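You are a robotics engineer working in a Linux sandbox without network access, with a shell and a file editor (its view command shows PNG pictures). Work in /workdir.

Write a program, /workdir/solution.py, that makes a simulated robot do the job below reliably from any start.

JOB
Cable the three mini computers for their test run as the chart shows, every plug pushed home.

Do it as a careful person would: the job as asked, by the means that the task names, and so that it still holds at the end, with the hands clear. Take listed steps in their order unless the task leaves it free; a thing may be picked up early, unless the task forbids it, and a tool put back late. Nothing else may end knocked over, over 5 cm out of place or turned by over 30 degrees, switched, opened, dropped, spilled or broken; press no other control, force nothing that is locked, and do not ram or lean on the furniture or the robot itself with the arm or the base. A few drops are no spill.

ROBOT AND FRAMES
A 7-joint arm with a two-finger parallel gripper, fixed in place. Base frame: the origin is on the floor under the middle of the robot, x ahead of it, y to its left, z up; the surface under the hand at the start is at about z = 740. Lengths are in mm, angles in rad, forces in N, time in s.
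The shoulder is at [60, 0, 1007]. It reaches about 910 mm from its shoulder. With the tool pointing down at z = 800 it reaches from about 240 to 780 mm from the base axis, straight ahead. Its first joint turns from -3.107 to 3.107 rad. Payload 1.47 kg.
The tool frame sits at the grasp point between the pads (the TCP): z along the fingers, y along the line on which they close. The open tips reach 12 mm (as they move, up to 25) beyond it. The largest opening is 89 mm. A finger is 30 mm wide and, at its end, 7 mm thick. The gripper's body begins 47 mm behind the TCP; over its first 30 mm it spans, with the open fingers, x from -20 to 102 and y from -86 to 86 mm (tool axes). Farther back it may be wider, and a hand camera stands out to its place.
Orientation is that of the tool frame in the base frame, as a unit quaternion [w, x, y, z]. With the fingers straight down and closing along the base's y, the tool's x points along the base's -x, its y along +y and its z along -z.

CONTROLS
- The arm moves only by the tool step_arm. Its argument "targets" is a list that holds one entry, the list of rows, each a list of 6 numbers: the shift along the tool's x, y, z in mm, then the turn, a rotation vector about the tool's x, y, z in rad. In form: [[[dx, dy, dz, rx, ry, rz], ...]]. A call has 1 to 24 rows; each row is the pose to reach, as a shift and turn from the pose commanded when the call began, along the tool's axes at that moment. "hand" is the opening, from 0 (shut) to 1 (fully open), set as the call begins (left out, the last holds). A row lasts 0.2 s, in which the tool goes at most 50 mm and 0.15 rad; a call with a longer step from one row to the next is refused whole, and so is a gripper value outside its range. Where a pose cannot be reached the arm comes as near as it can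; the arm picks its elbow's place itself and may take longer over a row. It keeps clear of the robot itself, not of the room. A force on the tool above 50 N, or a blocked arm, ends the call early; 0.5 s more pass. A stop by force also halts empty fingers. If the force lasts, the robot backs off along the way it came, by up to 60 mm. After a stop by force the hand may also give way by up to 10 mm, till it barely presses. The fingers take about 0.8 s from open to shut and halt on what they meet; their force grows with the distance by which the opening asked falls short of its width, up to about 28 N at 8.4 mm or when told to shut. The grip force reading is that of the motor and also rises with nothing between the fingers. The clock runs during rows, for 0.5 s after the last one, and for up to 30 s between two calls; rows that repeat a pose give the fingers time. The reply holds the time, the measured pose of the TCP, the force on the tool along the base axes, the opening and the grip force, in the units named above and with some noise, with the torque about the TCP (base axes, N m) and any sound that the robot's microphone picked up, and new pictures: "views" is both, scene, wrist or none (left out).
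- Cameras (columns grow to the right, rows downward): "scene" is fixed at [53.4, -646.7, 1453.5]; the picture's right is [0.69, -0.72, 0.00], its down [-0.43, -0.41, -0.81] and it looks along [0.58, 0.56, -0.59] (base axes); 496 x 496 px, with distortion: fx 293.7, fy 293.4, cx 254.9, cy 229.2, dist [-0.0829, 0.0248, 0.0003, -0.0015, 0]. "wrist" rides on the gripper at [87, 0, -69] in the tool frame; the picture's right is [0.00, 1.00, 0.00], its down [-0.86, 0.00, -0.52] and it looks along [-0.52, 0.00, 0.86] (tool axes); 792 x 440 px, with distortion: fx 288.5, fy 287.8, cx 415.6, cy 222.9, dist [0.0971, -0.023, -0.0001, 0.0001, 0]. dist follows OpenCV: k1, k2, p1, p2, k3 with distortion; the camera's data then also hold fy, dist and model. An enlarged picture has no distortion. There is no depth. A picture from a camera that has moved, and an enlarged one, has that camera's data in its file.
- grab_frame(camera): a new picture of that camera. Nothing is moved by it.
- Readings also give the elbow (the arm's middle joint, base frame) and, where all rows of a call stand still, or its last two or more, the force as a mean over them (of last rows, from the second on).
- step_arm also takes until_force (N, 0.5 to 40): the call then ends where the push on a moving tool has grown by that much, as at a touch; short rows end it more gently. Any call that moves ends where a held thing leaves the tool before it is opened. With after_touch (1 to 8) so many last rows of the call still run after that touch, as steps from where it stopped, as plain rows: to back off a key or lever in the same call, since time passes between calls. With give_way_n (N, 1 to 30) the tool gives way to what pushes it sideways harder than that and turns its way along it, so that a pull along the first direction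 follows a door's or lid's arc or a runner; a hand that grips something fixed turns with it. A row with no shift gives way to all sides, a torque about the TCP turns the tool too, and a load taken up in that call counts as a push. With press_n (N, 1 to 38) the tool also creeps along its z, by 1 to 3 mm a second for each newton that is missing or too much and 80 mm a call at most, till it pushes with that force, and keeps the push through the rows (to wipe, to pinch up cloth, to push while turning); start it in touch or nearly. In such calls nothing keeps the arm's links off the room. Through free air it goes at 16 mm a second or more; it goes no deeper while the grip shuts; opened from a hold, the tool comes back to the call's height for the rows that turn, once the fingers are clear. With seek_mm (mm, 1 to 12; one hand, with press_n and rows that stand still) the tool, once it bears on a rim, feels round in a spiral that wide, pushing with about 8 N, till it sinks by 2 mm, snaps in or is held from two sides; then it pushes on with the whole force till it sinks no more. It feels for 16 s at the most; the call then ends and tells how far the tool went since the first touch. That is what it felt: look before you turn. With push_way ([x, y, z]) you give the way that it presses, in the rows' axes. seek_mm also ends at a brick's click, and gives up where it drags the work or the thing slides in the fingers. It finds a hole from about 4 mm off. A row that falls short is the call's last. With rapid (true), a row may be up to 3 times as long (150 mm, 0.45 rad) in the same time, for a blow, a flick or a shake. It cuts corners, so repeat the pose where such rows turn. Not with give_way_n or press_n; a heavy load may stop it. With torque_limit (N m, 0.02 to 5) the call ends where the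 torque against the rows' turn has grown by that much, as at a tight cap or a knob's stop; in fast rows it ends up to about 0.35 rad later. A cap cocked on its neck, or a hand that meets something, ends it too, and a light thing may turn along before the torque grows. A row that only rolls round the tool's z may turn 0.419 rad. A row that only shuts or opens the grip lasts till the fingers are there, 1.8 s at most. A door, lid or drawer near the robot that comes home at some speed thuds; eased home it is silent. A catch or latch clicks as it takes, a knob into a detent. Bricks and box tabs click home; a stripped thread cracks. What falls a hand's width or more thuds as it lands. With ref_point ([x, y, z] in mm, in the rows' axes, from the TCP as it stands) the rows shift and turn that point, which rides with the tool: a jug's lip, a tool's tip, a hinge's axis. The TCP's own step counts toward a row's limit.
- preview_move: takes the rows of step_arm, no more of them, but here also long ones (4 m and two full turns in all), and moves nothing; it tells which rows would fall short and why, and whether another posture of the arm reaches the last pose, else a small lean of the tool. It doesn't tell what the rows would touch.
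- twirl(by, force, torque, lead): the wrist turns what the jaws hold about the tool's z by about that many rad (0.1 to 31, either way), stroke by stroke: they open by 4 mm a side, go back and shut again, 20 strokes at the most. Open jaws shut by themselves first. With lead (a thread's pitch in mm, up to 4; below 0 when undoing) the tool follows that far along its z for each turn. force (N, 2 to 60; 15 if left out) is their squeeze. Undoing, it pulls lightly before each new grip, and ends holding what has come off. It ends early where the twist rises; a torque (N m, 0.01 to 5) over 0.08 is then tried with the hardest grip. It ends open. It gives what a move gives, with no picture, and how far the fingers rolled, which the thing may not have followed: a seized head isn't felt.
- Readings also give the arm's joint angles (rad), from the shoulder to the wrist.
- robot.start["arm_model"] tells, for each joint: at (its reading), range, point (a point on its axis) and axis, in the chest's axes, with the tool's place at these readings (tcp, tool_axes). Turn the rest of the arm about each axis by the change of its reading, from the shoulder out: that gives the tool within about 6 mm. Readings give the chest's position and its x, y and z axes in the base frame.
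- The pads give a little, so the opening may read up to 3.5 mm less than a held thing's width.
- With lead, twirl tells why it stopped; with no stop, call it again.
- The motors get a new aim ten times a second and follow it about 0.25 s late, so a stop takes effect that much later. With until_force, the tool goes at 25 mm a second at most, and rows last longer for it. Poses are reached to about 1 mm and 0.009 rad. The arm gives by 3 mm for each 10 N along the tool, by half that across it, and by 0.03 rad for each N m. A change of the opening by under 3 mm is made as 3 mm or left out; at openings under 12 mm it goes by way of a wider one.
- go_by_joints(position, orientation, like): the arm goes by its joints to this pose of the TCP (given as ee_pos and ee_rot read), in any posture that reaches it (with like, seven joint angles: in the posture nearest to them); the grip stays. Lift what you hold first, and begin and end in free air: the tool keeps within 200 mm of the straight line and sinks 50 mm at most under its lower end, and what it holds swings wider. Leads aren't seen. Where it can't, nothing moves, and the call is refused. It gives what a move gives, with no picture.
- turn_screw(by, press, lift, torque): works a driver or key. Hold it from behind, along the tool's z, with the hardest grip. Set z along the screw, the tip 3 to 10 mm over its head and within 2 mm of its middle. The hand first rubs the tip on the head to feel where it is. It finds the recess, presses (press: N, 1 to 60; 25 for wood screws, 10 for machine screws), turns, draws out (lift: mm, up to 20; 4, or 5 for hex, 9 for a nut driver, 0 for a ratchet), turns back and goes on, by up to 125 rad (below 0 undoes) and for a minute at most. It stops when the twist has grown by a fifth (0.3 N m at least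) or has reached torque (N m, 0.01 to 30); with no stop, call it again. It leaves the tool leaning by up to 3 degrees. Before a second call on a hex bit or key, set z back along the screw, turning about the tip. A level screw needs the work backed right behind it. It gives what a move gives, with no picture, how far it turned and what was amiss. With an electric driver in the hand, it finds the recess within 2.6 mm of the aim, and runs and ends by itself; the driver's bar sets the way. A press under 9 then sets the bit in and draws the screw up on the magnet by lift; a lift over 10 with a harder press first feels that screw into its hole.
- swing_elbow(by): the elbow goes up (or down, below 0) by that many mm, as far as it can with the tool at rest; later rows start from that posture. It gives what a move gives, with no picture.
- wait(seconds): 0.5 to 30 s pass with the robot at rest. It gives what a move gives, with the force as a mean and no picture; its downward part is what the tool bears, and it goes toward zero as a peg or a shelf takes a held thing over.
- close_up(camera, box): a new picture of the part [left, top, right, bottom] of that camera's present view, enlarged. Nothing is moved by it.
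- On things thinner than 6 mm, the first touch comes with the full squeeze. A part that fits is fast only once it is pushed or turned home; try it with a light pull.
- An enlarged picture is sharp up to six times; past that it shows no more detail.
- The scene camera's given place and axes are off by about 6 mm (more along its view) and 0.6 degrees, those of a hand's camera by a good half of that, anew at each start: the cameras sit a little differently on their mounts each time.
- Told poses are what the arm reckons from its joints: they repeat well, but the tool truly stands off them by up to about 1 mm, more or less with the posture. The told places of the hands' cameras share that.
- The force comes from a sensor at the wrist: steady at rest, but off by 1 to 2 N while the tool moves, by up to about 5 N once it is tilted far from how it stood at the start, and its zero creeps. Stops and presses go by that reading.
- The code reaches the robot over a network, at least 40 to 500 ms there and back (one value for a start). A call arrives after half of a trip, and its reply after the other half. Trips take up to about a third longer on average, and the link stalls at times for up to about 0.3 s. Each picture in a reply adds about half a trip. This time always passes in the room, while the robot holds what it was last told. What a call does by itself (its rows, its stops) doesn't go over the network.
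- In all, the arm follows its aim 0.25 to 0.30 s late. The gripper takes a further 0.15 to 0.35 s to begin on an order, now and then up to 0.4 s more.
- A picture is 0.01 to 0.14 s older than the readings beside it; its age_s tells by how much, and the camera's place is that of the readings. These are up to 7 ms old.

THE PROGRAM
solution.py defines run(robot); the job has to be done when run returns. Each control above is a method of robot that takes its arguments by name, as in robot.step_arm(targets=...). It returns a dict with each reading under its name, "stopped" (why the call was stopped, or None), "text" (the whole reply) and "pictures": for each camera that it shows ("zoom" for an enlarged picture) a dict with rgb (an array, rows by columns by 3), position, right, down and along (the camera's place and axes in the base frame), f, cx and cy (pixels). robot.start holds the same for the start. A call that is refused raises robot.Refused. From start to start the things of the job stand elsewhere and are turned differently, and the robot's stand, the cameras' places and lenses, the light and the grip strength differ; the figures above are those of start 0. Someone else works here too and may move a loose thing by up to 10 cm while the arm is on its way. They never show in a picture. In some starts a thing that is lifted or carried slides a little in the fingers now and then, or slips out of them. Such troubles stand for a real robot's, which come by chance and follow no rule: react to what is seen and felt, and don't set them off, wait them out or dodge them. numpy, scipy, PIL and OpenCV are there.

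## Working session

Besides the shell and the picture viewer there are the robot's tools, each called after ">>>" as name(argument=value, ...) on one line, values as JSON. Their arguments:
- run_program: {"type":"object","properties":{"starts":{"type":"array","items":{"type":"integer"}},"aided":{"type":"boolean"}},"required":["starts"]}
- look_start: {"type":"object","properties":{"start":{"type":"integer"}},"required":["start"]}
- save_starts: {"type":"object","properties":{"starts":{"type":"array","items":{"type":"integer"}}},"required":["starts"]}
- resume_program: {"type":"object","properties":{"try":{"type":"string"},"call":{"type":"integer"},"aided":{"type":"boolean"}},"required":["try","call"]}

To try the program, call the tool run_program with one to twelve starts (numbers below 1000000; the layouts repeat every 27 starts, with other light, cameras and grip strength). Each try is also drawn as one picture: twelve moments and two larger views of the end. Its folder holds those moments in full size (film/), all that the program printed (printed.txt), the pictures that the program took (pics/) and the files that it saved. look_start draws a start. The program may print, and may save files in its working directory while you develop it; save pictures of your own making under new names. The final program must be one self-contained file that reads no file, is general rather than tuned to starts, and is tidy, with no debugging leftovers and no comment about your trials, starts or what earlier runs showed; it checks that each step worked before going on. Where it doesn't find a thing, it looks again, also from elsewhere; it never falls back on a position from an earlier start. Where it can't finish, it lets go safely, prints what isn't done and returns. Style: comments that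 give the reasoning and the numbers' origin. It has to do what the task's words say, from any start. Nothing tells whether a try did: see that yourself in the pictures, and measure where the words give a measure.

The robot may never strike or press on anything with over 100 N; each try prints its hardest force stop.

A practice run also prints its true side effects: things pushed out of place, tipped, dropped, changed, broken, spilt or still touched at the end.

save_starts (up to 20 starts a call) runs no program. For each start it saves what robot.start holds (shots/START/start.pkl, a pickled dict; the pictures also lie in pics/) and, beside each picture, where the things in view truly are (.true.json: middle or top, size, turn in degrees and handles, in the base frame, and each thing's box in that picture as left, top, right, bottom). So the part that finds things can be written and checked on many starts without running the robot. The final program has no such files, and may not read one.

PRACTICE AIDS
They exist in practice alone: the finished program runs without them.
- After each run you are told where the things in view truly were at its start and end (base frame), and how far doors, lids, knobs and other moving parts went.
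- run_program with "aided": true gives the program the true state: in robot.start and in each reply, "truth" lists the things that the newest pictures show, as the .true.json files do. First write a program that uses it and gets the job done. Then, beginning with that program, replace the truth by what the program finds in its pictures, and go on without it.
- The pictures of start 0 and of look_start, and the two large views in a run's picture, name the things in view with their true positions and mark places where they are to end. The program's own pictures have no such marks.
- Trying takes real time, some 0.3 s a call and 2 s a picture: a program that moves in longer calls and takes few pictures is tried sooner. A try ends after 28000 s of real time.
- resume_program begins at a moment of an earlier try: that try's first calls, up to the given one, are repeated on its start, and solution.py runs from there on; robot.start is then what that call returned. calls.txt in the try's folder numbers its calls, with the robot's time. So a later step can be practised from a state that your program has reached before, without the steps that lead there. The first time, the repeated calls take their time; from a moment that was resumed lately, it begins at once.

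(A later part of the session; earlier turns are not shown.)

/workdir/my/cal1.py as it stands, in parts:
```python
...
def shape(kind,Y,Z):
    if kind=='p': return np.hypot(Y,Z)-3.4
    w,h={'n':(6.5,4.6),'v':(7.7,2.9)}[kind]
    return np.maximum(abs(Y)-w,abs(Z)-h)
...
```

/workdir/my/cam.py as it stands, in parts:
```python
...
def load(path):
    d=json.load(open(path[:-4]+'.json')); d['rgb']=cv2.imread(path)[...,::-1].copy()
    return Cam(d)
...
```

>>> run_program(starts=[98,99,100,101,102,103,104,105,106,107])

```text
start 98: the program ran to its end; ended at 1518 s after 562 calls; force stops 0; side effects: none; picture: runs/034_start98/film.png
truly, at the start (base frame, mm): yellow video lead middle [427.0, 338.0, 743.0]; yellow video plug middle [555.0, 346.0, 746.0], turned -96.0 degrees; yellow video plug middle [551.0, 305.0, 746.0], turned -96.0 degrees; red network lead middle [416.0, 221.0, 743.0]; red network plug middle [533.0, 193.0, 746.0], turned -114.0 degrees; red network plug middle [516.0, 154.0, 746.0], turned -114.0 degrees; green network lead middle [518.0, 52.0, 743.0]; green network plug middle [634.0, 84.0, 746.0], turned -85.0 degrees; green network plug middle [638.0, 43.0, 746.0], turned -85.0 degrees; blue network lead middle [514.0, -28.0, 743.0]; blue network plug middle [629.0, 7.0, 746.0], turned -83.0 degrees; blue network plug middle [634.0, -35.0, 746.0], turned -83.0 degrees; black power lead middle [521.0, -158.0, 743.0]; black power plug middle [631.0, -111.0, 746.0], turned -77.0 degrees; black power plug middle [641.0, -152.0, 746.0], turned -77.0 degrees; black power lead middle [477.0, -299.0, 744.0]
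truly, at the end (base frame, mm): yellow video lead middle [590.0, 142.0, 779.0]; yellow video plug middle [665.0, 325.0, 788.0], turned -89.0 degrees; yellow video plug middle [665.0, -41.0, 788.0], turned -91.0 degrees; red network lead middle [555.0, 180.0, 763.0]; red network plug middle [667.0, 248.0, 788.0], turned -89.0 degrees; red network plug middle [667.0, 121.0, 788.0], turned -90.0 degrees; green network lead middle [564.0, 104.0, 766.0]; green network plug middle [667.0, 212.0, 788.0], turned -89.0 degrees; green network plug middle [667.0, -6.0, 788.0], turned -91.0 degrees; blue network lead middle [584.0, 22.0, 774.0]; blue network plug middle [667.0, 176.0, 788.0], turned -89.0 degrees; blue network plug middle [667.0, -132.0, 788.0], turned -91.0 degrees; black power lead middle [573.0, -177.0, 767.0]; black power plug middle [665.0, -78.0, 788.0], turned -90.0 degrees; black power plug middle [665.0, -299.0, 788.0], turned -91.0 degrees; black power lead middle [589.0, -112.0, 776.0]

start 99: the program ran to its end; ended at 1341 s after 510 calls; force stops 0; side effects: none; picture: runs/034_start99/film.png
truly, at the start (base frame, mm): yellow video lead middle [409.0, 187.0, 743.0]; yellow video plug middle [538.0, 190.0, 746.0], turned -98.0 degrees; yellow video plug middle [532.0, 148.0, 746.0], turned -98.0 degrees; red network lead middle [388.0, 23.0, 744.0]; red network plug middle [497.0, 74.0, 746.0], turned -75.0 degrees; red network plug middle [509.0, 34.0, 747.0], turned -77.0 degrees; green network lead middle [504.0, -12.0, 743.0]; green network plug middle [625.0, -8.0, 746.0], turned -98.0 degrees; green network plug middle [619.0, -50.0, 746.0], turned -98.0 degrees; blue network lead middle [463.0, -181.0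, 743.0]; blue network plug middle [555.0, -103.0, 746.0], turned -60.0 degrees; blue network plug middle [577.0, -140.0, 746.0], turned -60.0 degrees; black power lead middle [507.0, -292.0, 743.0]; black power plug middle [620.0, -251.0, 746.0], turned -80.0 degrees; black power plug middle [627.0, -293.0, 746.0], turned -80.0 degrees; black power lead middle [422.0, -350.0, 743.0]
truly, at the end (base frame, mm): yellow video lead middle [590.0, 42.0, 778.0]; yellow video plug middle [665.0, 225.0, 788.0], turned -89.0 degrees; yellow video plug middle [665.0, -141.0, 788.0], turned -91.0 degrees; red network lead middle [554.0, 85.0, 765.0]; red network plug middle [667.0, 148.0, 788.0], turned -89.0 degrees; red network plug middle [667.0, 21.0, 788.0], turned -90.0 degrees; green network lead middle [564.0, 3.0, 765.0]; green network plug middle [667.0, 112.0, 788.0], turned -90.0 degrees; green network plug middle [667.0, -105.0, 788.0], turned -91.0 degrees; blue network lead middle [586.0, -78.0, 774.0]; blue network plug middle [667.0, 76.0, 788.0], turned -89.0 degrees; blue network plug middle [667.0, -232.0, 788.0], turned -91.0 degrees; black power lead middle [585.0, -206.0, 778.0]; black power plug middle [665.0, -51.0, 788.0], turned -89.0 degrees; black power lead middle [565.0, -288.0, 767.0]; black power plug middle [665.0, -178.0, 788.0], turned -90.0 degrees

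start 100: the program ran to its end; ended at 1688 s after 632 calls; force stops 0; side effects: none; picture: runs/034_start100/film.png
truly, at the start (base frame, mm): yellow video lead middle [423.0, 172.0, 743.0]; yellow video plug middle [512.0, 265.0, 746.0], turned -53.0 degrees; yellow video plug middle [537.0, 231.0, 746.0], turned -53.0 degrees; red network lead middle [357.0, 107.0, 745.0]; red network plug middle [447.0, 186.0, 746.0], turned -56.0 degrees; red network plug middle [464.0, 161.0, 747.0], turned -56.0 degrees; green network lead middle [414.0, 71.0, 744.0]; green network plug middle [534.0, 99.0, 746.0], turned -85.0 degrees; green network plug middle [533.0, 57.0, 746.0], turned -85.0 degrees; blue network lead middle [376.0, -12.0, 743.0]; blue network plug middle [491.0, -43.0, 746.0], turned -115.0 degrees; blue network plug middle [476.0, -82.0, 746.0], turned -116.0 degrees; black power lead middle [323.0, -157.0, 743.0]; black power plug middle [441.0, -136.0, 746.0], turned -90.0 degrees; black power plug middle [441.0, -178.0, 746.0], turned -90.0 degrees; black power lead middle [335.0, -320.0, 743.0]
truly, at the end (base frame, mm): yellow video lead middle [492.0, 91.0, 775.0]; yellow video plug middle [565.0, 275.0, 788.0], turned -89.0 degrees; yellow video plug middle [565.0, -92.0, 788.0], turned -91.0 degrees; red network lead middle [456.0, 120.0, 767.0]; red network plug middle [566.0, 198.0, 788.0], turned -90.0 degrees; red network plug middle [567.0, 71.0, 788.0], turned -90.0 degrees; green network lead middle [474.0, 46.0, 764.0]; green network plug middle [566.0, 161.0, 788.0], turned -88.0 degrees; green network plug middle [567.0, -55.0, 788.0], turned -91.0 degrees; blue network lead middle [488.0, -27.0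, 770.0]; blue network plug middle [567.0, 126.0, 788.0], turned -89.0 degrees; blue network plug middle [567.0, -182.0, 788.0], turned -91.0 degrees; black power lead middle [487.0, -156.0, 775.0]; black power plug middle [565.0, -1.0, 788.0], turned -89.0 degrees; black power plug middle [565.0, -313.0, 788.0], turned -91.0 degrees; black power lead middle [465.0, -238.0, 767.0]

start 101: the program ran to its end; ended at 1567 s after 522 calls; force stops 0; side effects: none; picture: runs/034_start101/film.png
truly, at the start (base frame, mm): yellow video lead middle [394.0, 267.0, 743.0]; yellow video plug middle [523.0, 263.0, 746.0], turned -101.0 degrees; yellow video plug middle [515.0, 222.0, 746.0], turned -101.0 degrees; red network lead middle [367.0, 186.0, 743.0]; red network plug middle [475.0, 132.0, 746.0], turned -126.0 degrees; red network plug middle [450.0, 99.0, 746.0], turned -126.0 degrees; green network lead middle [322.0, 2.0, 743.0]; green network plug middle [438.0, 38.0, 746.0], turned -83.0 degrees; green network plug middle [443.0, -4.0, 746.0], turned -83.0 degrees; blue network lead middle [436.0, -56.0, 743.0]; blue network plug middle [512.0, 39.0, 746.0], turned -57.0 degrees; blue network plug middle [535.0, 4.0, 746.0], turned -57.0 degrees; black power lead middle [409.0, -191.0, 743.0]; black power plug middle [519.0, -144.0, 746.0], turned -77.0 degrees; black power plug middle [528.0, -185.0, 746.0], turned -77.0 degrees; black power lead middle [406.0, -261.0, 743.0]
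truly, at the end (base frame, mm): yellow video lead middle [490.0, 91.0, 782.0]; yellow video plug middle [565.0, 275.0, 788.0], turned -89.0 degrees; yellow video plug middle [565.0, -91.0, 788.0], turned -91.0 degrees; red network lead middle [454.0, 134.0, 765.0]; red network plug middle [567.0, 198.0, 788.0], turned -89.0 degrees; red network plug middle [567.0, 71.0, 788.0], turned -90.0 degrees; green network lead middle [463.0, 53.0, 768.0]; green network plug middle [567.0, 162.0, 788.0], turned -89.0 degrees; green network plug middle [567.0, -55.0, 788.0], turned -91.0 degrees; blue network lead middle [486.0, -31.0, 776.0]; blue network plug middle [567.0, 126.0, 788.0], turned -89.0 degrees; blue network plug middle [567.0, -182.0, 788.0], turned -91.0 degrees; black power lead middle [486.0, -157.0, 775.0]; black power plug middle [565.0, -1.0, 788.0], turned -89.0 degrees; black power plug middle [565.0, -313.0, 788.0], turned -92.0 degrees; black power lead middle [456.0, -331.0, 764.0]

start 102: the program ran to its end; ended at 4700 s after 1578 calls; force stops 0; side effects: none; picture: runs/034_start102/film.png
truly, at the start (base frame, mm): yellow video lead middle [436.0, 107.0, 743.0]; yellow video plug middle [537.0, 190.0, 746.0], turned -64.0 degrees; yellow video plug middle [556.0, 150.0, 747.0], turned -59.0 degrees; red network lead middle [468.0, 110.0, 746.0]; red network plug middle [587.0, 89.0, 746.0], turned -109.0 degrees; red network plug middle [572.0, 50.0, 747.0], turned -110.0 degrees; green network lead middle [415.0, -65.0, 745.0]; green network plug middle [498.0, 24.0, 746.0], turned -55.0 degrees; green network plug middle [522.0, -10.0, 747.0], turned -51.0 degrees; blue network lead middle [414.0, -115.0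, 745.0]; blue network plug middle [533.0, -137.0, 746.0], turned -107.0 degrees; blue network plug middle [516.0, -178.0, 747.0], turned -112.0 degrees; black power lead middle [441.0, -204.0, 743.0]; black power plug middle [557.0, -232.0, 746.0], turned -114.0 degrees; black power plug middle [540.0, -271.0, 746.0], turned -114.0 degrees; black power lead middle [361.0, -309.0, 743.0]
truly, at the end (base frame, mm): yellow video lead middle [492.0, 190.0, 759.0]; yellow video plug middle [614.0, 226.0, 787.0], turned -93.0 degrees; yellow video plug middle [452.0, 227.0, 750.0], turned 4.0 degrees; red network lead middle [510.0, 86.0, 762.0]; red network plug middle [616.0, 148.0, 788.0], turned -89.0 degrees; red network plug middle [617.0, 22.0, 788.0], turned -92.0 degrees; green network lead middle [530.0, -30.0, 768.0]; green network plug middle [616.0, 111.0, 788.0], turned -88.0 degrees; green network plug middle [617.0, -106.0, 788.0], turned -90.0 degrees; blue network lead middle [547.0, -65.0, 768.0]; blue network plug middle [617.0, 76.0, 788.0], turned 91.0 degrees; blue network plug middle [617.0, -232.0, 788.0], turned -92.0 degrees; black power lead middle [544.0, -210.0, 772.0]; black power plug middle [615.0, -52.0, 788.0], turned -88.0 degrees; black power plug middle [615.0, -363.0, 788.0], turned -92.0 degrees; black power lead middle [515.0, -288.0, 767.0]
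Not done: MONITOR VIDEO to GREEN VIDEO

start 103: the program ran to its end; ended at 1237 s after 483 calls; force stops 0; side effects: none; picture: runs/034_start103/film.png
truly, at the start (base frame, mm): yellow video lead middle [415.0, 322.0, 743.0]; yellow video plug middle [544.0, 316.0, 746.0], turned -102.0 degrees; yellow video plug middle [535.0, 276.0, 746.0], turned -101.0 degrees; red network lead middle [437.0, 192.0, 743.0]; red network plug middle [542.0, 253.0, 746.0], turned -75.0 degrees; red network plug middle [563.0, 183.0, 747.0], turned -80.0 degrees; green network lead middle [506.0, 152.0, 744.0]; green network plug middle [622.0, 116.0, 746.0], turned -121.0 degrees; green network plug middle [602.0, 78.0, 746.0], turned -115.0 degrees; blue network lead middle [424.0, 26.0, 743.0]; blue network plug middle [542.0, -2.0, 746.0], turned -113.0 degrees; blue network plug middle [525.0, -40.0, 746.0], turned -113.0 degrees; black power lead middle [479.0, -195.0, 743.0]; black power plug middle [576.0, -125.0, 746.0], turned -65.0 degrees; black power plug middle [594.0, -163.0, 746.0], turned -65.0 degrees; black power lead middle [520.0, -313.0, 743.0]
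truly, at the end (base frame, mm): yellow video lead middle [591.0, 140.0, 784.0]; yellow video plug middle [665.0, 325.0, 788.0], turned -89.0 degrees; yellow video plug middle [665.0, -42.0, 788.0], turned -90.0 degrees; red network lead middle [556.0, 170.0, 765.0]; red network plug middle [667.0, 248.0, 788.0], turned -89.0 degrees; red network plug middle [667.0, 121.0, 788.0], turned -89.0 degrees; green network lead middle [571.0, 97.0, 778.0]; green network plug middle [667.0, -6.0, 788.0], turned -91.0 degrees; blue network lead middle [586.0, 27.0, 775.0]; blue network plug middle [667.0, 176.0, 788.0], turned -89.0 degrees; blue network plug middle [667.0, -133.0, 788.0], turned -90.0 degrees; black power lead middle [585.0, -108.0, 780.0]; black power plug middle [665.0, 49.0, 788.0], turned -89.0 degrees; black power lead middle [556.0, -274.0, 764.0]; black power plug middle [665.0, -335.0, 787.0], turned -92.0 degrees; black power lead middle [564.0, -188.0, 768.0]

start 104: the program ran to its end; ended at 1576 s after 585 calls; force stops 0; side effects: none; picture: runs/034_start104/film.png
truly, at the start (base frame, mm): yellow video lead middle [452.0, 334.0, 744.0]; yellow video plug middle [563.0, 407.0, 746.0], turned -64.0 degrees; yellow video plug middle [572.0, 366.0, 746.0], turned -63.0 degrees; red network lead middle [433.0, 263.0, 745.0]; red network plug middle [547.0, 276.0, 746.0], turned -96.0 degrees; red network plug middle [555.0, 237.0, 746.0], turned -93.0 degrees; green network lead middle [489.0, 142.0, 743.0]; green network plug middle [603.0, 168.0, 746.0], turned -80.0 degrees; green network plug middle [611.0, 126.0, 746.0], turned -80.0 degrees; blue network lead middle [432.0, 32.0, 743.0]; blue network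 plug middle [529.0, 104.0, 746.0], turned -64.0 degrees; blue network plug middle [548.0, 66.0, 746.0], turned -64.0 degrees; black power lead middle [417.0, -55.0, 743.0]; black power plug middle [525.0, -3.0, 746.0], turned -75.0 degrees; black power plug middle [536.0, -44.0, 746.0], turned -75.0 degrees; black power lead middle [401.0, -151.0, 743.0]
truly, at the end (base frame, mm): yellow video lead middle [617.0, 239.0, 788.0]; yellow video plug middle [665.0, 424.0, 788.0], turned -88.0 degrees; yellow video plug middle [665.0, 58.0, 788.0], turned -91.0 degrees; red network lead middle [583.0, 250.0, 773.0]; red network plug middle [667.0, 347.0, 788.0], turned -88.0 degrees; red network plug middle [667.0, 221.0, 788.0], turned -90.0 degrees; green network lead middle [565.0, 208.0, 764.0]; green network plug middle [667.0, 312.0, 788.0], turned -89.0 degrees; green network plug middle [667.0, 94.0, 788.0], turned -91.0 degrees; blue network lead middle [586.0, 122.0, 773.0]; blue network plug middle [667.0, 275.0, 788.0], turned -89.0 degrees; blue network plug middle [667.0, -33.0, 788.0], turned -91.0 degrees; black power lead middle [586.0, -7.0, 774.0]; black power plug middle [665.0, 149.0, 788.0], turned -89.0 degrees; black power plug middle [665.0, -164.0, 788.0], turned -91.0 degrees; black power lead middle [567.0, -88.0, 812.0]

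start 105: the program ran to its end; ended at 1473 s after 531 calls; force stops 0; side effects: none; picture: runs/034_start105/film.png
truly, at the start (base frame, mm): yellow video lead middle [436.0, 346.0, 743.0]; yellow video plug middle [556.0, 298.0, 746.0], turned -121.0 degrees; yellow video plug middle [534.0, 262.0, 746.0], turned -121.0 degrees; red network lead middle [388.0, 227.0, 743.0]; red network plug middle [503.0, 190.0, 746.0], turned -118.0 degrees; red network plug middle [483.0, 153.0, 746.0], turned -118.0 degrees; green network lead middle [499.0, 148.0, 747.0]; green network plug middle [616.0, 173.0, 746.0], turned -87.0 degrees; green network plug middle [618.0, 131.0, 746.0], turned -87.0 degrees; blue network lead middle [441.0, 64.0, 743.0]; blue network plug middle [551.0, 15.0, 746.0], turned -124.0 degrees; blue network plug middle [528.0, -20.0, 746.0], turned -124.0 degrees; black power lead middle [449.0, -205.0, 743.0]; black power plug middle [551.0, -142.0, 746.0], turned -68.0 degrees; black power plug middle [567.0, -181.0, 746.0], turned -68.0 degrees; black power lead middle [458.0, -287.0, 743.0]
truly, at the end (base frame, mm): yellow video lead middle [591.0, 141.0, 778.0]; yellow video plug middle [665.0, 325.0, 788.0], turned -89.0 degrees; yellow video plug middle [665.0, -41.0, 788.0], turned -91.0 degrees; red network lead middle [552.0, 186.0, 770.0]; red network plug middle [667.0, 248.0, 788.0], turned -90.0 degrees; red network plug middle [667.0, 121.0, 787.0], turned -90.0 degrees; green network lead middle [562.0, 103.0, 763.0]; green network plug middle [667.0, -5.0, 788.0], turned -90.0 degrees; blue network lead middle [587.0, 22.0, 773.0]; blue network plug middle [667.0, -132.0, 788.0], turned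 -91.0 degrees; black power lead middle [585.0, -106.0, 777.0]; black power plug middle [665.0, 49.0, 788.0], turned -89.0 degrees; black power plug middle [665.0, -263.0, 788.0], turned -91.0 degrees; black power lead middle [565.0, -188.0, 767.0]; black power plug middle [665.0, -78.0, 788.0], turned -90.0 degrees; black power plug middle [665.0, -300.0, 788.0], turned -90.0 degrees

start 106: the program ran to its end; ended at 1578 s after 592 calls; force stops 0; side effects: none; picture: runs/034_start106/film.png
truly, at the start (base frame, mm): yellow video lead middle [344.0, 309.0, 743.0]; yellow video plug middle [441.0, 394.0, 746.0], turned -58.0 degrees; yellow video plug middle [464.0, 358.0, 746.0], turned -58.0 degrees; red network lead middle [348.0, 128.0, 744.0]; red network plug middle [409.0, 229.0, 746.0], turned -46.0 degrees; red network plug middle [456.0, 194.0, 746.0], turned -54.0 degrees; green network lead middle [309.0, 86.0, 746.0]; green network plug middle [415.0, 143.0, 747.0], turned -71.0 degrees; green network plug middle [428.0, 104.0, 746.0], turned -76.0 degrees; blue network lead middle [369.0, -31.0, 743.0]; blue network plug middle [489.0, -5.0, 746.0], turned -87.0 degrees; blue network plug middle [486.0, -47.0, 746.0], turned -87.0 degrees; black power lead middle [291.0, -89.0, 744.0]; black power plug middle [410.0, -65.0, 747.0], turned -87.0 degrees; black power plug middle [406.0, -111.0, 747.0], turned -89.0 degrees; black power lead middle [409.0, -103.0, 743.0]
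truly, at the end (base frame, mm): yellow video lead middle [490.0, 191.0, 780.0]; yellow video plug middle [565.0, 375.0, 788.0], turned -89.0 degrees; yellow video plug middle [565.0, 8.0, 788.0], turned -91.0 degrees; red network lead middle [464.0, 198.0, 766.0]; red network plug middle [567.0, 298.0, 788.0], turned -89.0 degrees; red network plug middle [567.0, 171.0, 788.0], turned -89.0 degrees; green network lead middle [465.0, 163.0, 767.0]; green network plug middle [567.0, 262.0, 788.0], turned -89.0 degrees; green network plug middle [567.0, 45.0, 788.0], turned -91.0 degrees; blue network lead middle [485.0, 72.0, 775.0]; blue network plug middle [567.0, 226.0, 788.0], turned -89.0 degrees; blue network plug middle [567.0, -83.0, 788.0], turned -91.0 degrees; black power lead middle [464.0, -139.0, 767.0]; black power plug middle [565.0, -28.0, 788.0], turned -90.0 degrees; black power plug middle [565.0, -250.0, 788.0], turned -90.0 degrees; black power lead middle [489.0, -57.0, 776.0]

start 107: the program ran to its end; ended at 1358 s after 490 calls; force stops 0; side effects: none; picture: runs/034_start107/film.png
truly, at the start (base frame, mm): yellow video lead middle [429.0, 302.0, 743.0]; yellow video plug middle [557.0, 286.0, 746.0], turned -107.0 degrees; yellow video plug middle [545.0, 245.0, 746.0], turned -107.0 degrees; red network lead middle [403.0, 178.0, 743.0]; red network plug middle [514.0, 130.0, 746.0], turned -123.0 degrees; red network plug middle [491.0, 95.0, 746.0], turned -123.0 degrees; green network lead middle [355.0, 41.0, 743.0]; green network plug middle [475.0, 21.0, 746.0], turned -110.0 degrees; green network plug middle [461.0, -19.0, 746.0], turned -110.0 degrees; blue network lead middle [471.0, -45.0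, 743.0]; blue network plug middle [582.0, 6.0, 746.0], turned -98.0 degrees; blue network plug middle [576.0, -35.0, 746.0], turned -98.0 degrees; black power lead middle [391.0, -186.0, 743.0]; black power plug middle [509.0, -169.0, 746.0], turned -92.0 degrees; black power plug middle [507.0, -211.0, 746.0], turned -92.0 degrees; black power lead middle [466.0, -273.0, 743.0]
truly, at the end (base frame, mm): yellow video lead middle [540.0, 91.0, 779.0]; yellow video plug middle [615.0, 275.0, 788.0], turned -89.0 degrees; yellow video plug middle [615.0, -91.0, 788.0], turned -90.0 degrees; red network lead middle [504.0, 131.0, 763.0]; red network plug middle [617.0, 198.0, 788.0], turned -89.0 degrees; red network plug middle [617.0, 71.0, 788.0], turned -90.0 degrees; green network lead middle [514.0, 53.0, 766.0]; green network plug middle [617.0, 162.0, 788.0], turned -90.0 degrees; green network plug middle [617.0, -56.0, 788.0], turned -90.0 degrees; blue network lead middle [541.0, -32.0, 773.0]; blue network plug middle [617.0, 126.0, 788.0], turned -89.0 degrees; blue network plug middle [617.0, -182.0, 788.0], turned -91.0 degrees; black power lead middle [538.0, -151.0, 777.0]; black power plug middle [615.0, -1.0, 788.0], turned -89.0 degrees; black power plug middle [615.0, -313.0, 788.0], turned -91.0 degrees; black power lead middle [507.0, -303.0, 765.0]
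```

```bash
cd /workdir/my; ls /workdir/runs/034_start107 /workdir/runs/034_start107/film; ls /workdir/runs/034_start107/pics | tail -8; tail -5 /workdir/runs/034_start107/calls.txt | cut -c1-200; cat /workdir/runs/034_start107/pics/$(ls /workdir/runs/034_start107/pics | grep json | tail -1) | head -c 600
```

```text
/workdir/runs/034_start107:
calls.txt
film
film.png
pics
printed.txt
solution.py

/workdir/runs/034_start107/film:
00_0s.png
01_40s.png
02_96s.png
03_141s.png
04_203s.png
05_328s.png
06_458s.png
07_710s.png
08_833s.png
09_978s.png
10_1207s.png
11_1358s.png
546_wrist.json
546_wrist.png
547_wrist.json
547_wrist.png
548_wrist.json
548_wrist.png
549_wrist.json
549_wrist.png
486 1347.3 s step_arm
487 1349.8 s step_arm
488 1352.6 s step_arm
489 1355.3 s step_arm
490 1358.1 s step_arm
{"position": [550.2, -3.9, 966.9], "right": [0.2043, 0.9789, 0.0034], "down": [0.8105, -0.1711, 0.5602], "along": [0.549, -0.1117, -0.8284], "f": 288.5, "cx": 415.6, "cy": 222.9, "fy": 287.8, "dist": [0.0971, -0.023, -0.0001, 0.0001, 0], "model": "radial", "age_s": 0.036}
```

View /workdir/runs/034_start107/film.png

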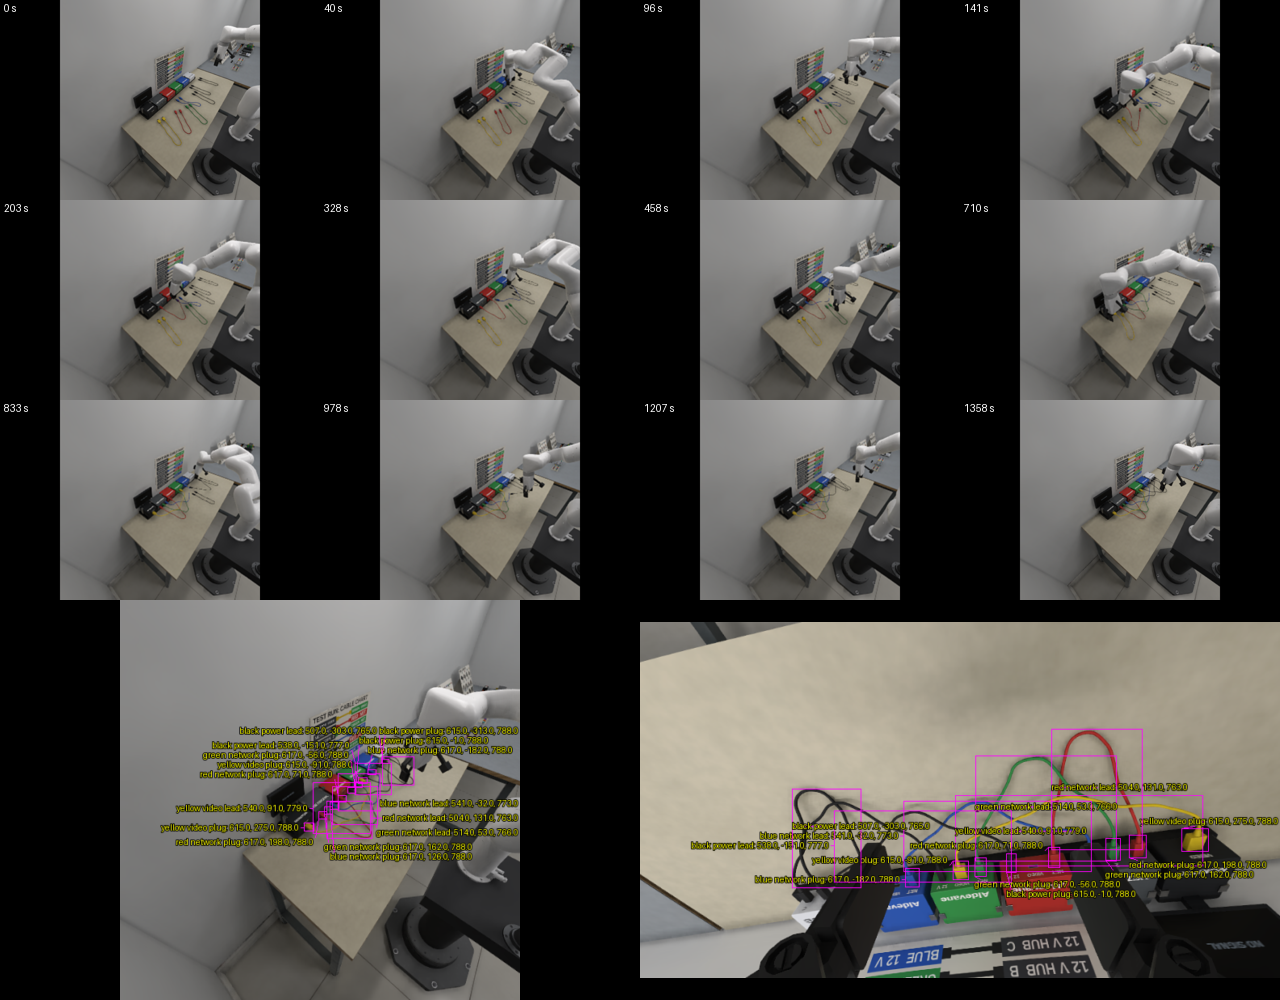

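```bash
cd /workdir/my; cat > hub.py <<'P'
# hub.py RUN start:green ...: the last inspection picture over the hub, cropped to the black leads
import sys,glob,json,cv2,numpy as np
out=[]
for a in sys.argv[2:]:
    s,g=a.split(':'); g=float(g)
    fs=sorted(glob.glob('/workdir/runs/%s_start%s/pics/*wrist.json'%(sys.argv[1],s)),key=lambda f:int(f.split('/')[-1].split('_')[0]))[-8:]
    f=min(fs,key=lambda f:abs(json.load(open(f))['position'][1]-(g-175)))
    im=cv2.imread(f[:-4]+'png')[:330,110:730]; im=im.copy(); cv2.putText(im,s,(5,20),0,0.7,(0,0,255),2); out.append(im)
while len(out)%3: out.append(out[0]*0)
cv2.imwrite('w.png',np.vstack([np.hstack(out[k:k+3]) for k in range(0,len(out),3)]))
P
python3 hub.py 034 98:-41 99:-141 100:-92 101:-91 103:-42 104:58 105:-41 106:8 107:-91
```

```text
(no output)
```

View /workdir/my/w.png

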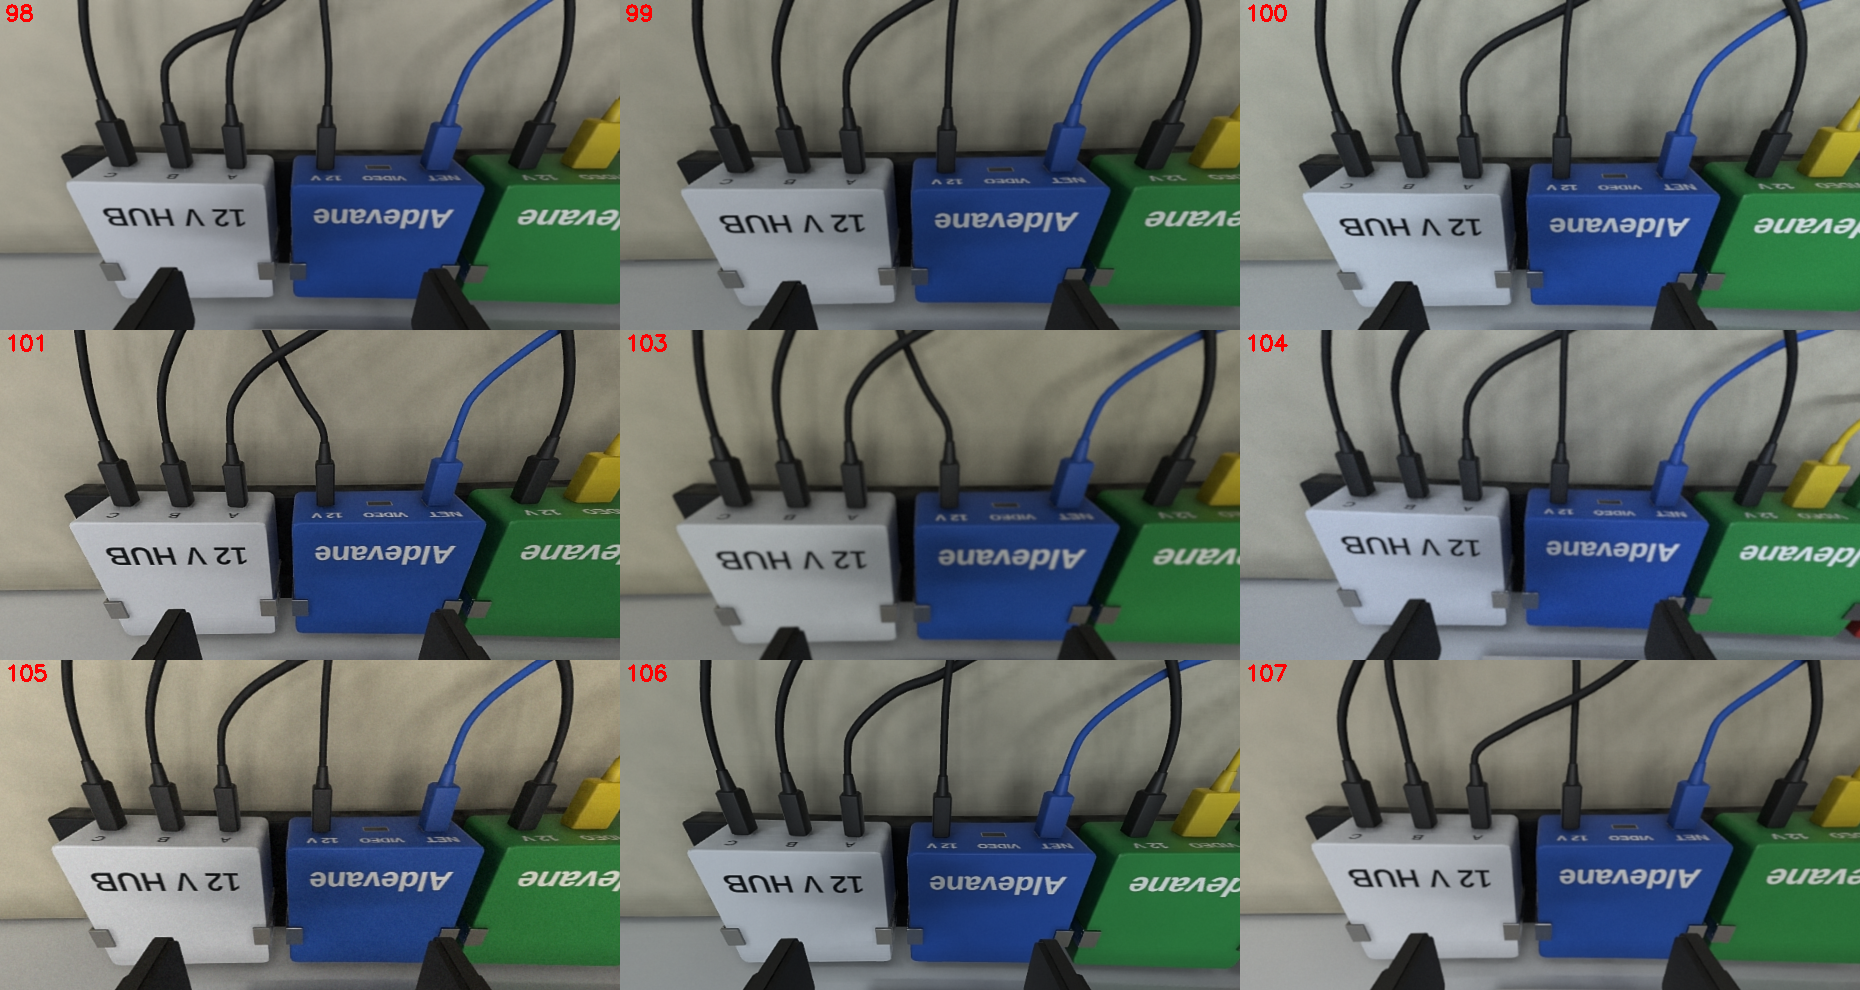

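```bash
cd /workdir/my; python3 - <<'P'
import glob,json,cv2,numpy as np
d='/workdir/runs/034_start107/pics/'
fs=sorted(glob.glob(d+'*wrist.json'),key=lambda f:int(f.split('/')[-1].split('_')[0]))
print(len(fs))
for f in fs[-62:]:
    j=json.load(open(f)); print(f.split('/')[-1][:3],np.round(j['position']).astype(int).tolist(),end=' | ')
P
```

```text
175
354 [320, -295, 1008] | 355 [294, -136, 1009] | 356 [405, -231, 967] | 357 [475, -151, 967] | 358 [492, -298, 908] | 376 [494, -137, 967] | 377 [358, -69, 988] | 378 [320, -142, 1008] | 379 [294, -302, 1008] | 380 [379, -207, 967] | 381 [449, -287, 966] | 382 [402, -210, 908] | 400 [495, -227, 967] | 401 [360, -297, 989] | 402 [320, -221, 1009] | 403 [296, -60, 1009] | 405 [380, -156, 966] | 406 [450, -76, 967] | 407 [462, -249, 908] | 428 [487, -412, 967] | 429 [385, -341, 989] | 430 [321, -416, 1010] | 431 [296, -513, 1009] | 432 [405, -481, 966] | 433 [406, -514, 967] | 434 [303, -521, 907] | 443 [418, -515, 967] | 444 [351, -515, 988] | 446 [320, -514, 1009] | 447 [295, -367, 1009] | 448 [372, -462, 967] | 449 [441, -382, 967] | 450 [389, -524, 908] | 469 [481, -389, 967] | 470 [347, -320, 989] | 471 [321, -394, 1010] | 472 [296, -514, 1009] | 473 [367, -459, 967] | 474 [403, -514, 968] | 475 [399, -317, 908] | 490 [450, -478, 966] | 491 [385, -514, 990] | 492 [320, -472, 1009] | 493 [294, -312, 1009] | 495 [405, -407, 967] | 496 [475, -327, 967] | 497 [419, -295, 908] | 512 [520, -280, 967] | 513 [385, -209, 989] | 514 [319, -284, 1008] | 515 [295, -444, 1008] | 516 [405, -349, 967] | 517 [475, -428, 967] | 518 [415, -364, 894] | 539 [550, -354, 967] | 540 [550, -269, 967] | 541 [550, -178, 967] | 542 [550, -94, 968] | 546 [550, 257, 967] | 547 [549, 172, 967] | 548 [550, 81, 966] | 549 [550, -4, 967] | 
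```

```bash
cd /workdir/my; python3 - <<'P'
import cv2,numpy as np
d='/workdir/runs/034_start107/pics/'
out=[]
for n in (357,379,402,430,471,492,514,518):
    im=cv2.imread(d+'%d_wrist.png'%n)[::-1,::-1][60:440,80:712].copy(); cv2.putText(im,str(n),(5,20),0,0.7,(0,0,255),2); out.append(im)
f=cv2.imread('/workdir/runs/034_start107/film/11_1358s.png'); print(f.shape)
f=cv2.resize(f[f.shape[0]*130//496:f.shape[0]*300//496,f.shape[1]*200//496:f.shape[1]*480//496],(632,380),interpolation=cv2.INTER_CUBIC); out.append(f)
cv2.imwrite('w.png',np.vstack([np.hstack(out[k:k+3]) for k in range(0,9,3)]))
P
```

```text
(400, 640, 3)
```

View /workdir/my/w.png

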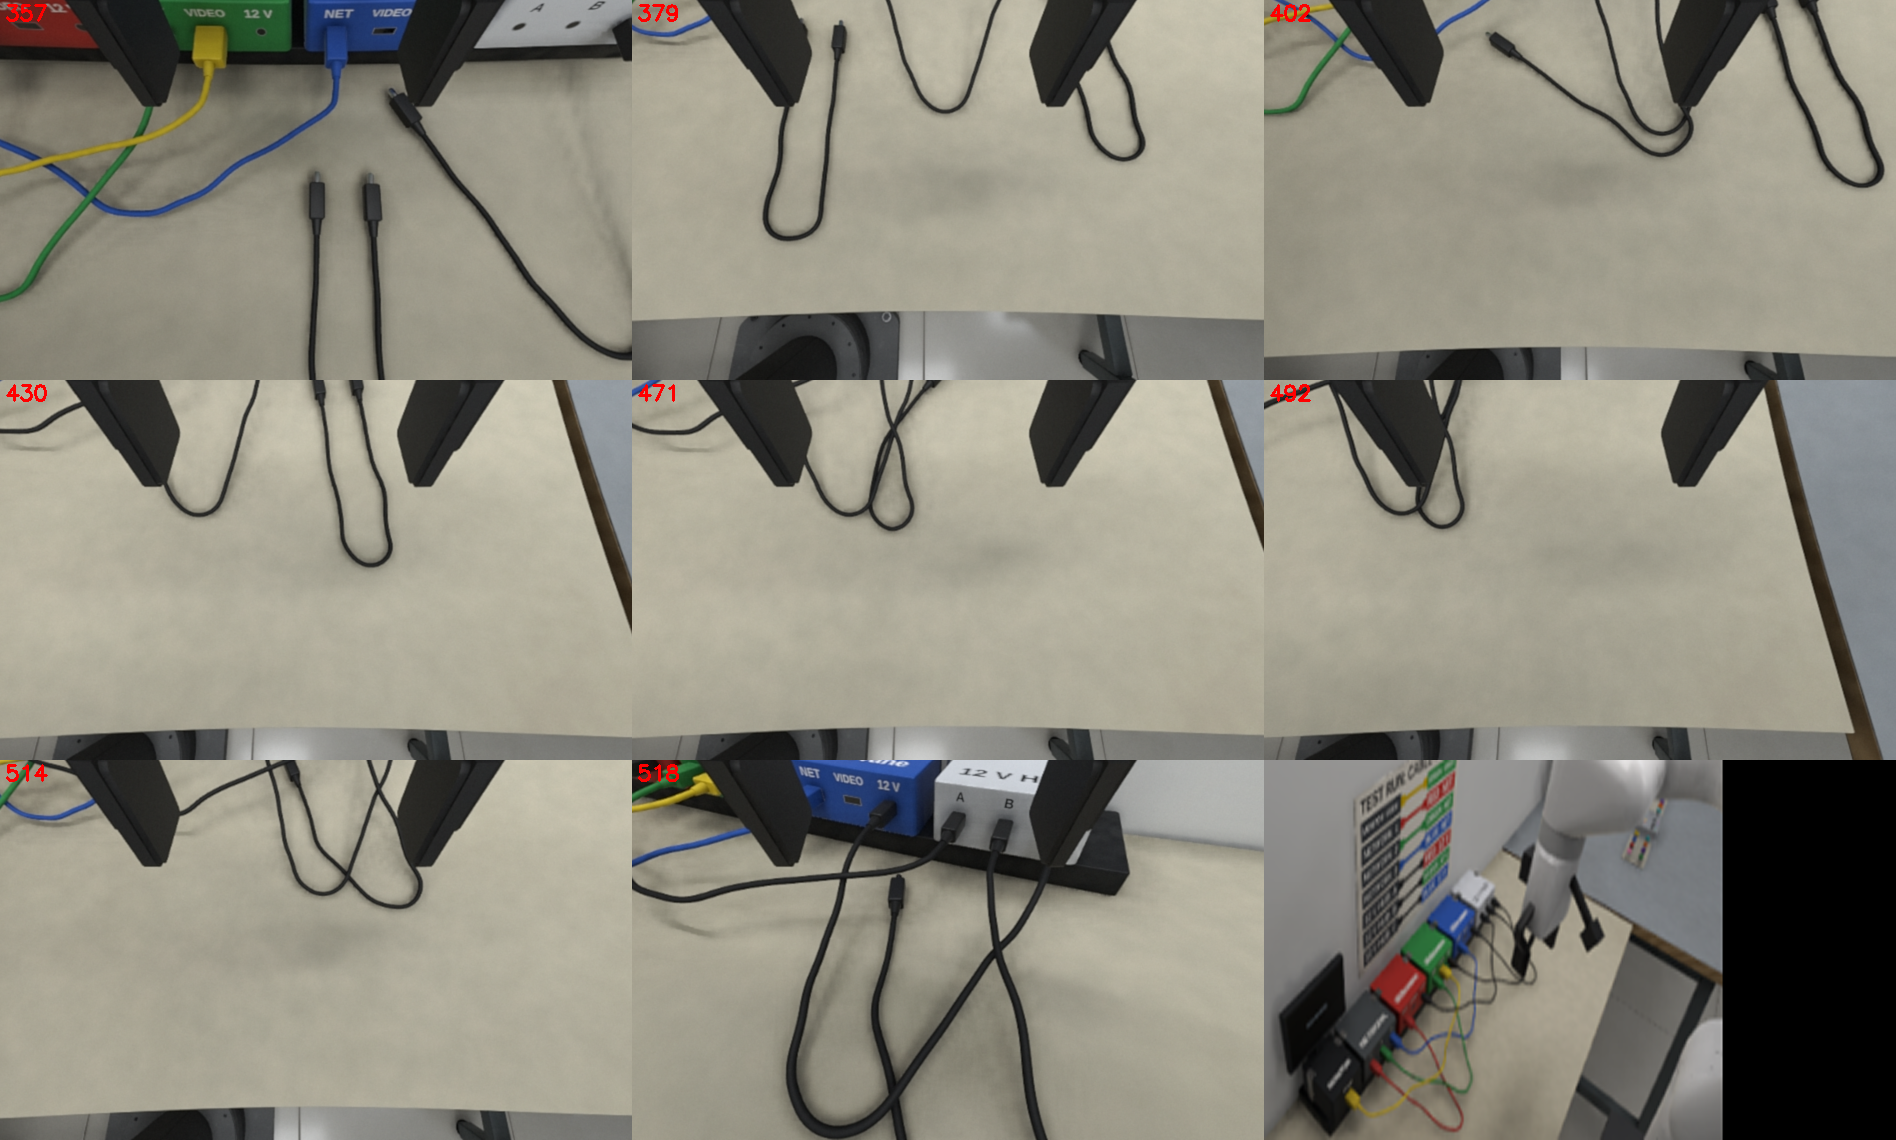

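```bash
cd /workdir/my; cp /workdir/solution.py final_v13.py; python3 - <<'P'
import glob,json,cv2,numpy as np
d='/workdir/runs/034_start102/pics/'
fs=sorted(glob.glob(d+'*wrist.json'),key=lambda f:int(f.split('/')[-1].split('_')[0]))
P=[(int(f.split('/')[-1].split('_')[0]),np.array(json.load(open(f))['position'])) for f in fs]
print(len(P),P[-1])
# top-down rectified pictures of the left part at intervals
def rect(n):
    j=json.load(open(d+'%03d_wrist.json'%n)); im=cv2.imread(d+'%03d_wrist.png'%n)
    x,y=np.meshgrid(np.arange(640,300,-.9),np.arange(290,-200,-.9),indexing='ij'); p=np.stack([x,y,0*x+748],-1)-j['position']
    c=p@np.array([j['right'],j['down'],j['along']]).T; u=c[...,:2]/c[...,2:]; r=(u**2).sum(-1,keepdims=True); u=u*(1+j['dist'][0]*r+j['dist'][1]*r*r)
    o=cv2.remap(im,(u*j['f']+(j['cx'],j['cy'])).astype(np.float32),None,cv2.INTER_LINEAR); cv2.putText(o,str(n),(5,20),0,0.7,(0,0,255),2); return o
good=[n for n,p in P if 330<p[0]<430 and -20<p[1]<150 and p[2]>950]
print(good)
sel=[]
for n in good:
    if not sel or n-sel[-1]>38: sel.append(n)
sel=sel[:12]; out=[rect(n) for n in sel]
while len(out)%3: out.append(out[0]*0)
cv2.imwrite('w.png',np.vstack([np.hstack(out[k:k+3]) for k in range(0,len(out),3)]))
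P
```

```text
714 (1651, array([339.3,  47.4, 885.9]))
[50, 87, 139, 173, 174, 254, 314, 353, 467, 499, 508, 520, 523, 553, 556, 571, 747, 781, 847, 872, 911, 946, 973, 997, 1065, 1101, 1155, 1193, 1247, 1256, 1271, 1283, 1307, 1341, 1380, 1400, 1526, 1555, 1608, 1631]
```

View /workdir/my/w.png

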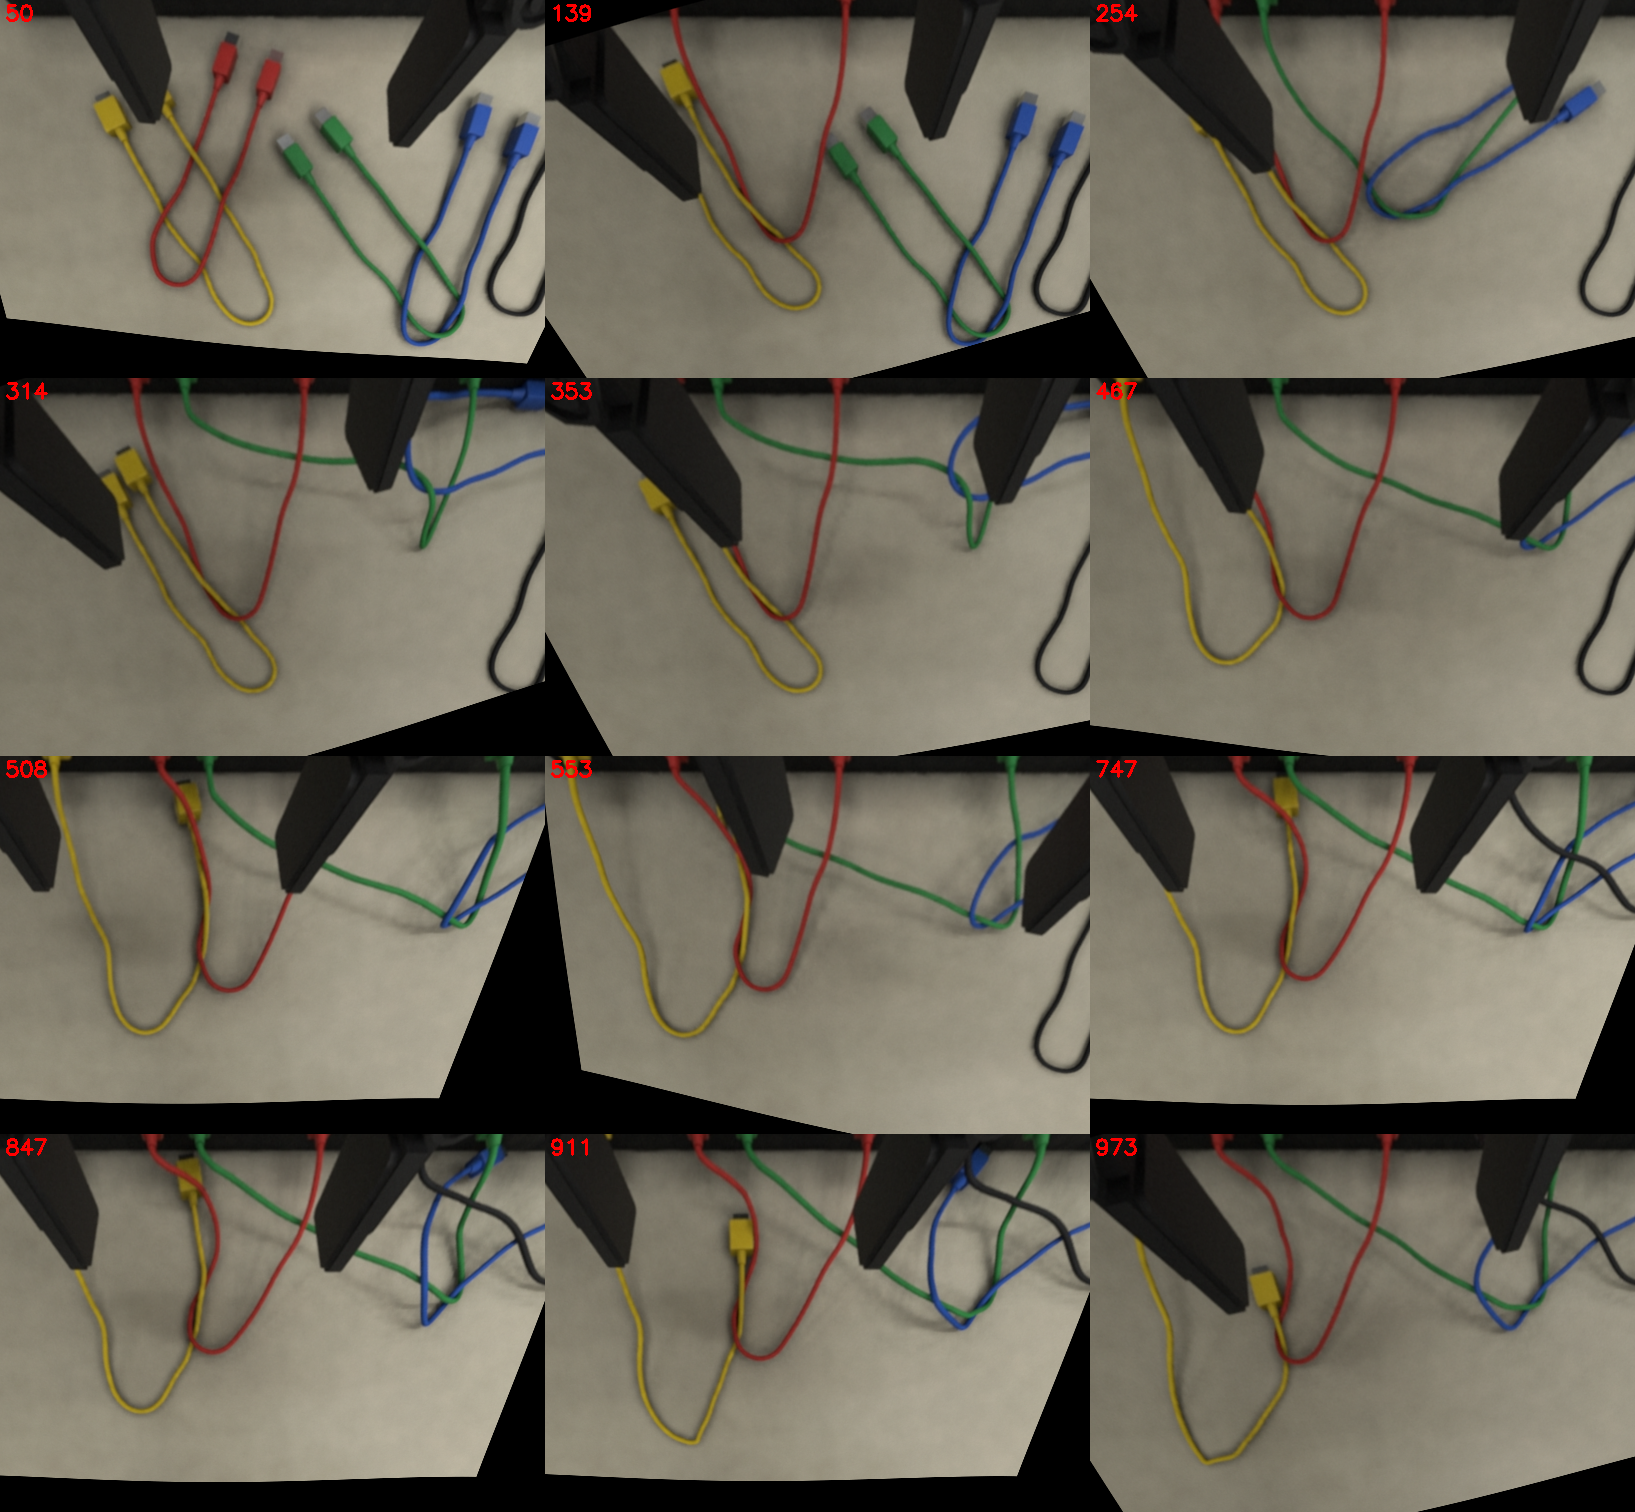

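```bash
cd /workdir/my; cat > rect.py <<'P'
# rect.py RUN y0 y1 n n ...: pictures of a run seen from above
import glob,json,cv2,numpy as np,sys
d=glob.glob('/workdir/runs/'+sys.argv[1]+'*')[0]+'/pics/'
def rect(n):
    j=json.load(open(d+'%03d_wrist.json'%n)); im=cv2.imread(d+'%03d_wrist.png'%n)
    x,y=np.meshgrid(np.arange(640,330,-1.),np.arange(float(sys.argv[2]),float(sys.argv[3]),-1.),indexing='ij'); p=np.stack([x,y,0*x+748],-1)-j['position']
    c=p@np.array([j['right'],j['down'],j['along']]).T; u=c[...,:2]/c[...,2:]; r=(u**2).sum(-1,keepdims=True); u=u*(1+j['dist'][0]*r+j['dist'][1]*r*r)
    o=cv2.remap(im,(u*j['f']+(j['cx'],j['cy'])).astype(np.float32),None,cv2.INTER_LINEAR); cv2.putText(o,str(n),(5,20),0,0.7,(0,0,255),2); return o
out=[rect(int(n)) for n in sys.argv[4:]]
while len(out)%3: out.append(out[0]*0)
cv2.imwrite('w.png',np.vstack([np.hstack(out[k:k+3]) for k in range(0,len(out),3)]))
P
python3 rect.py 034_start102 290 -170 1065 1155 1247 1307 1400 1631
```

```text
(no output)
```

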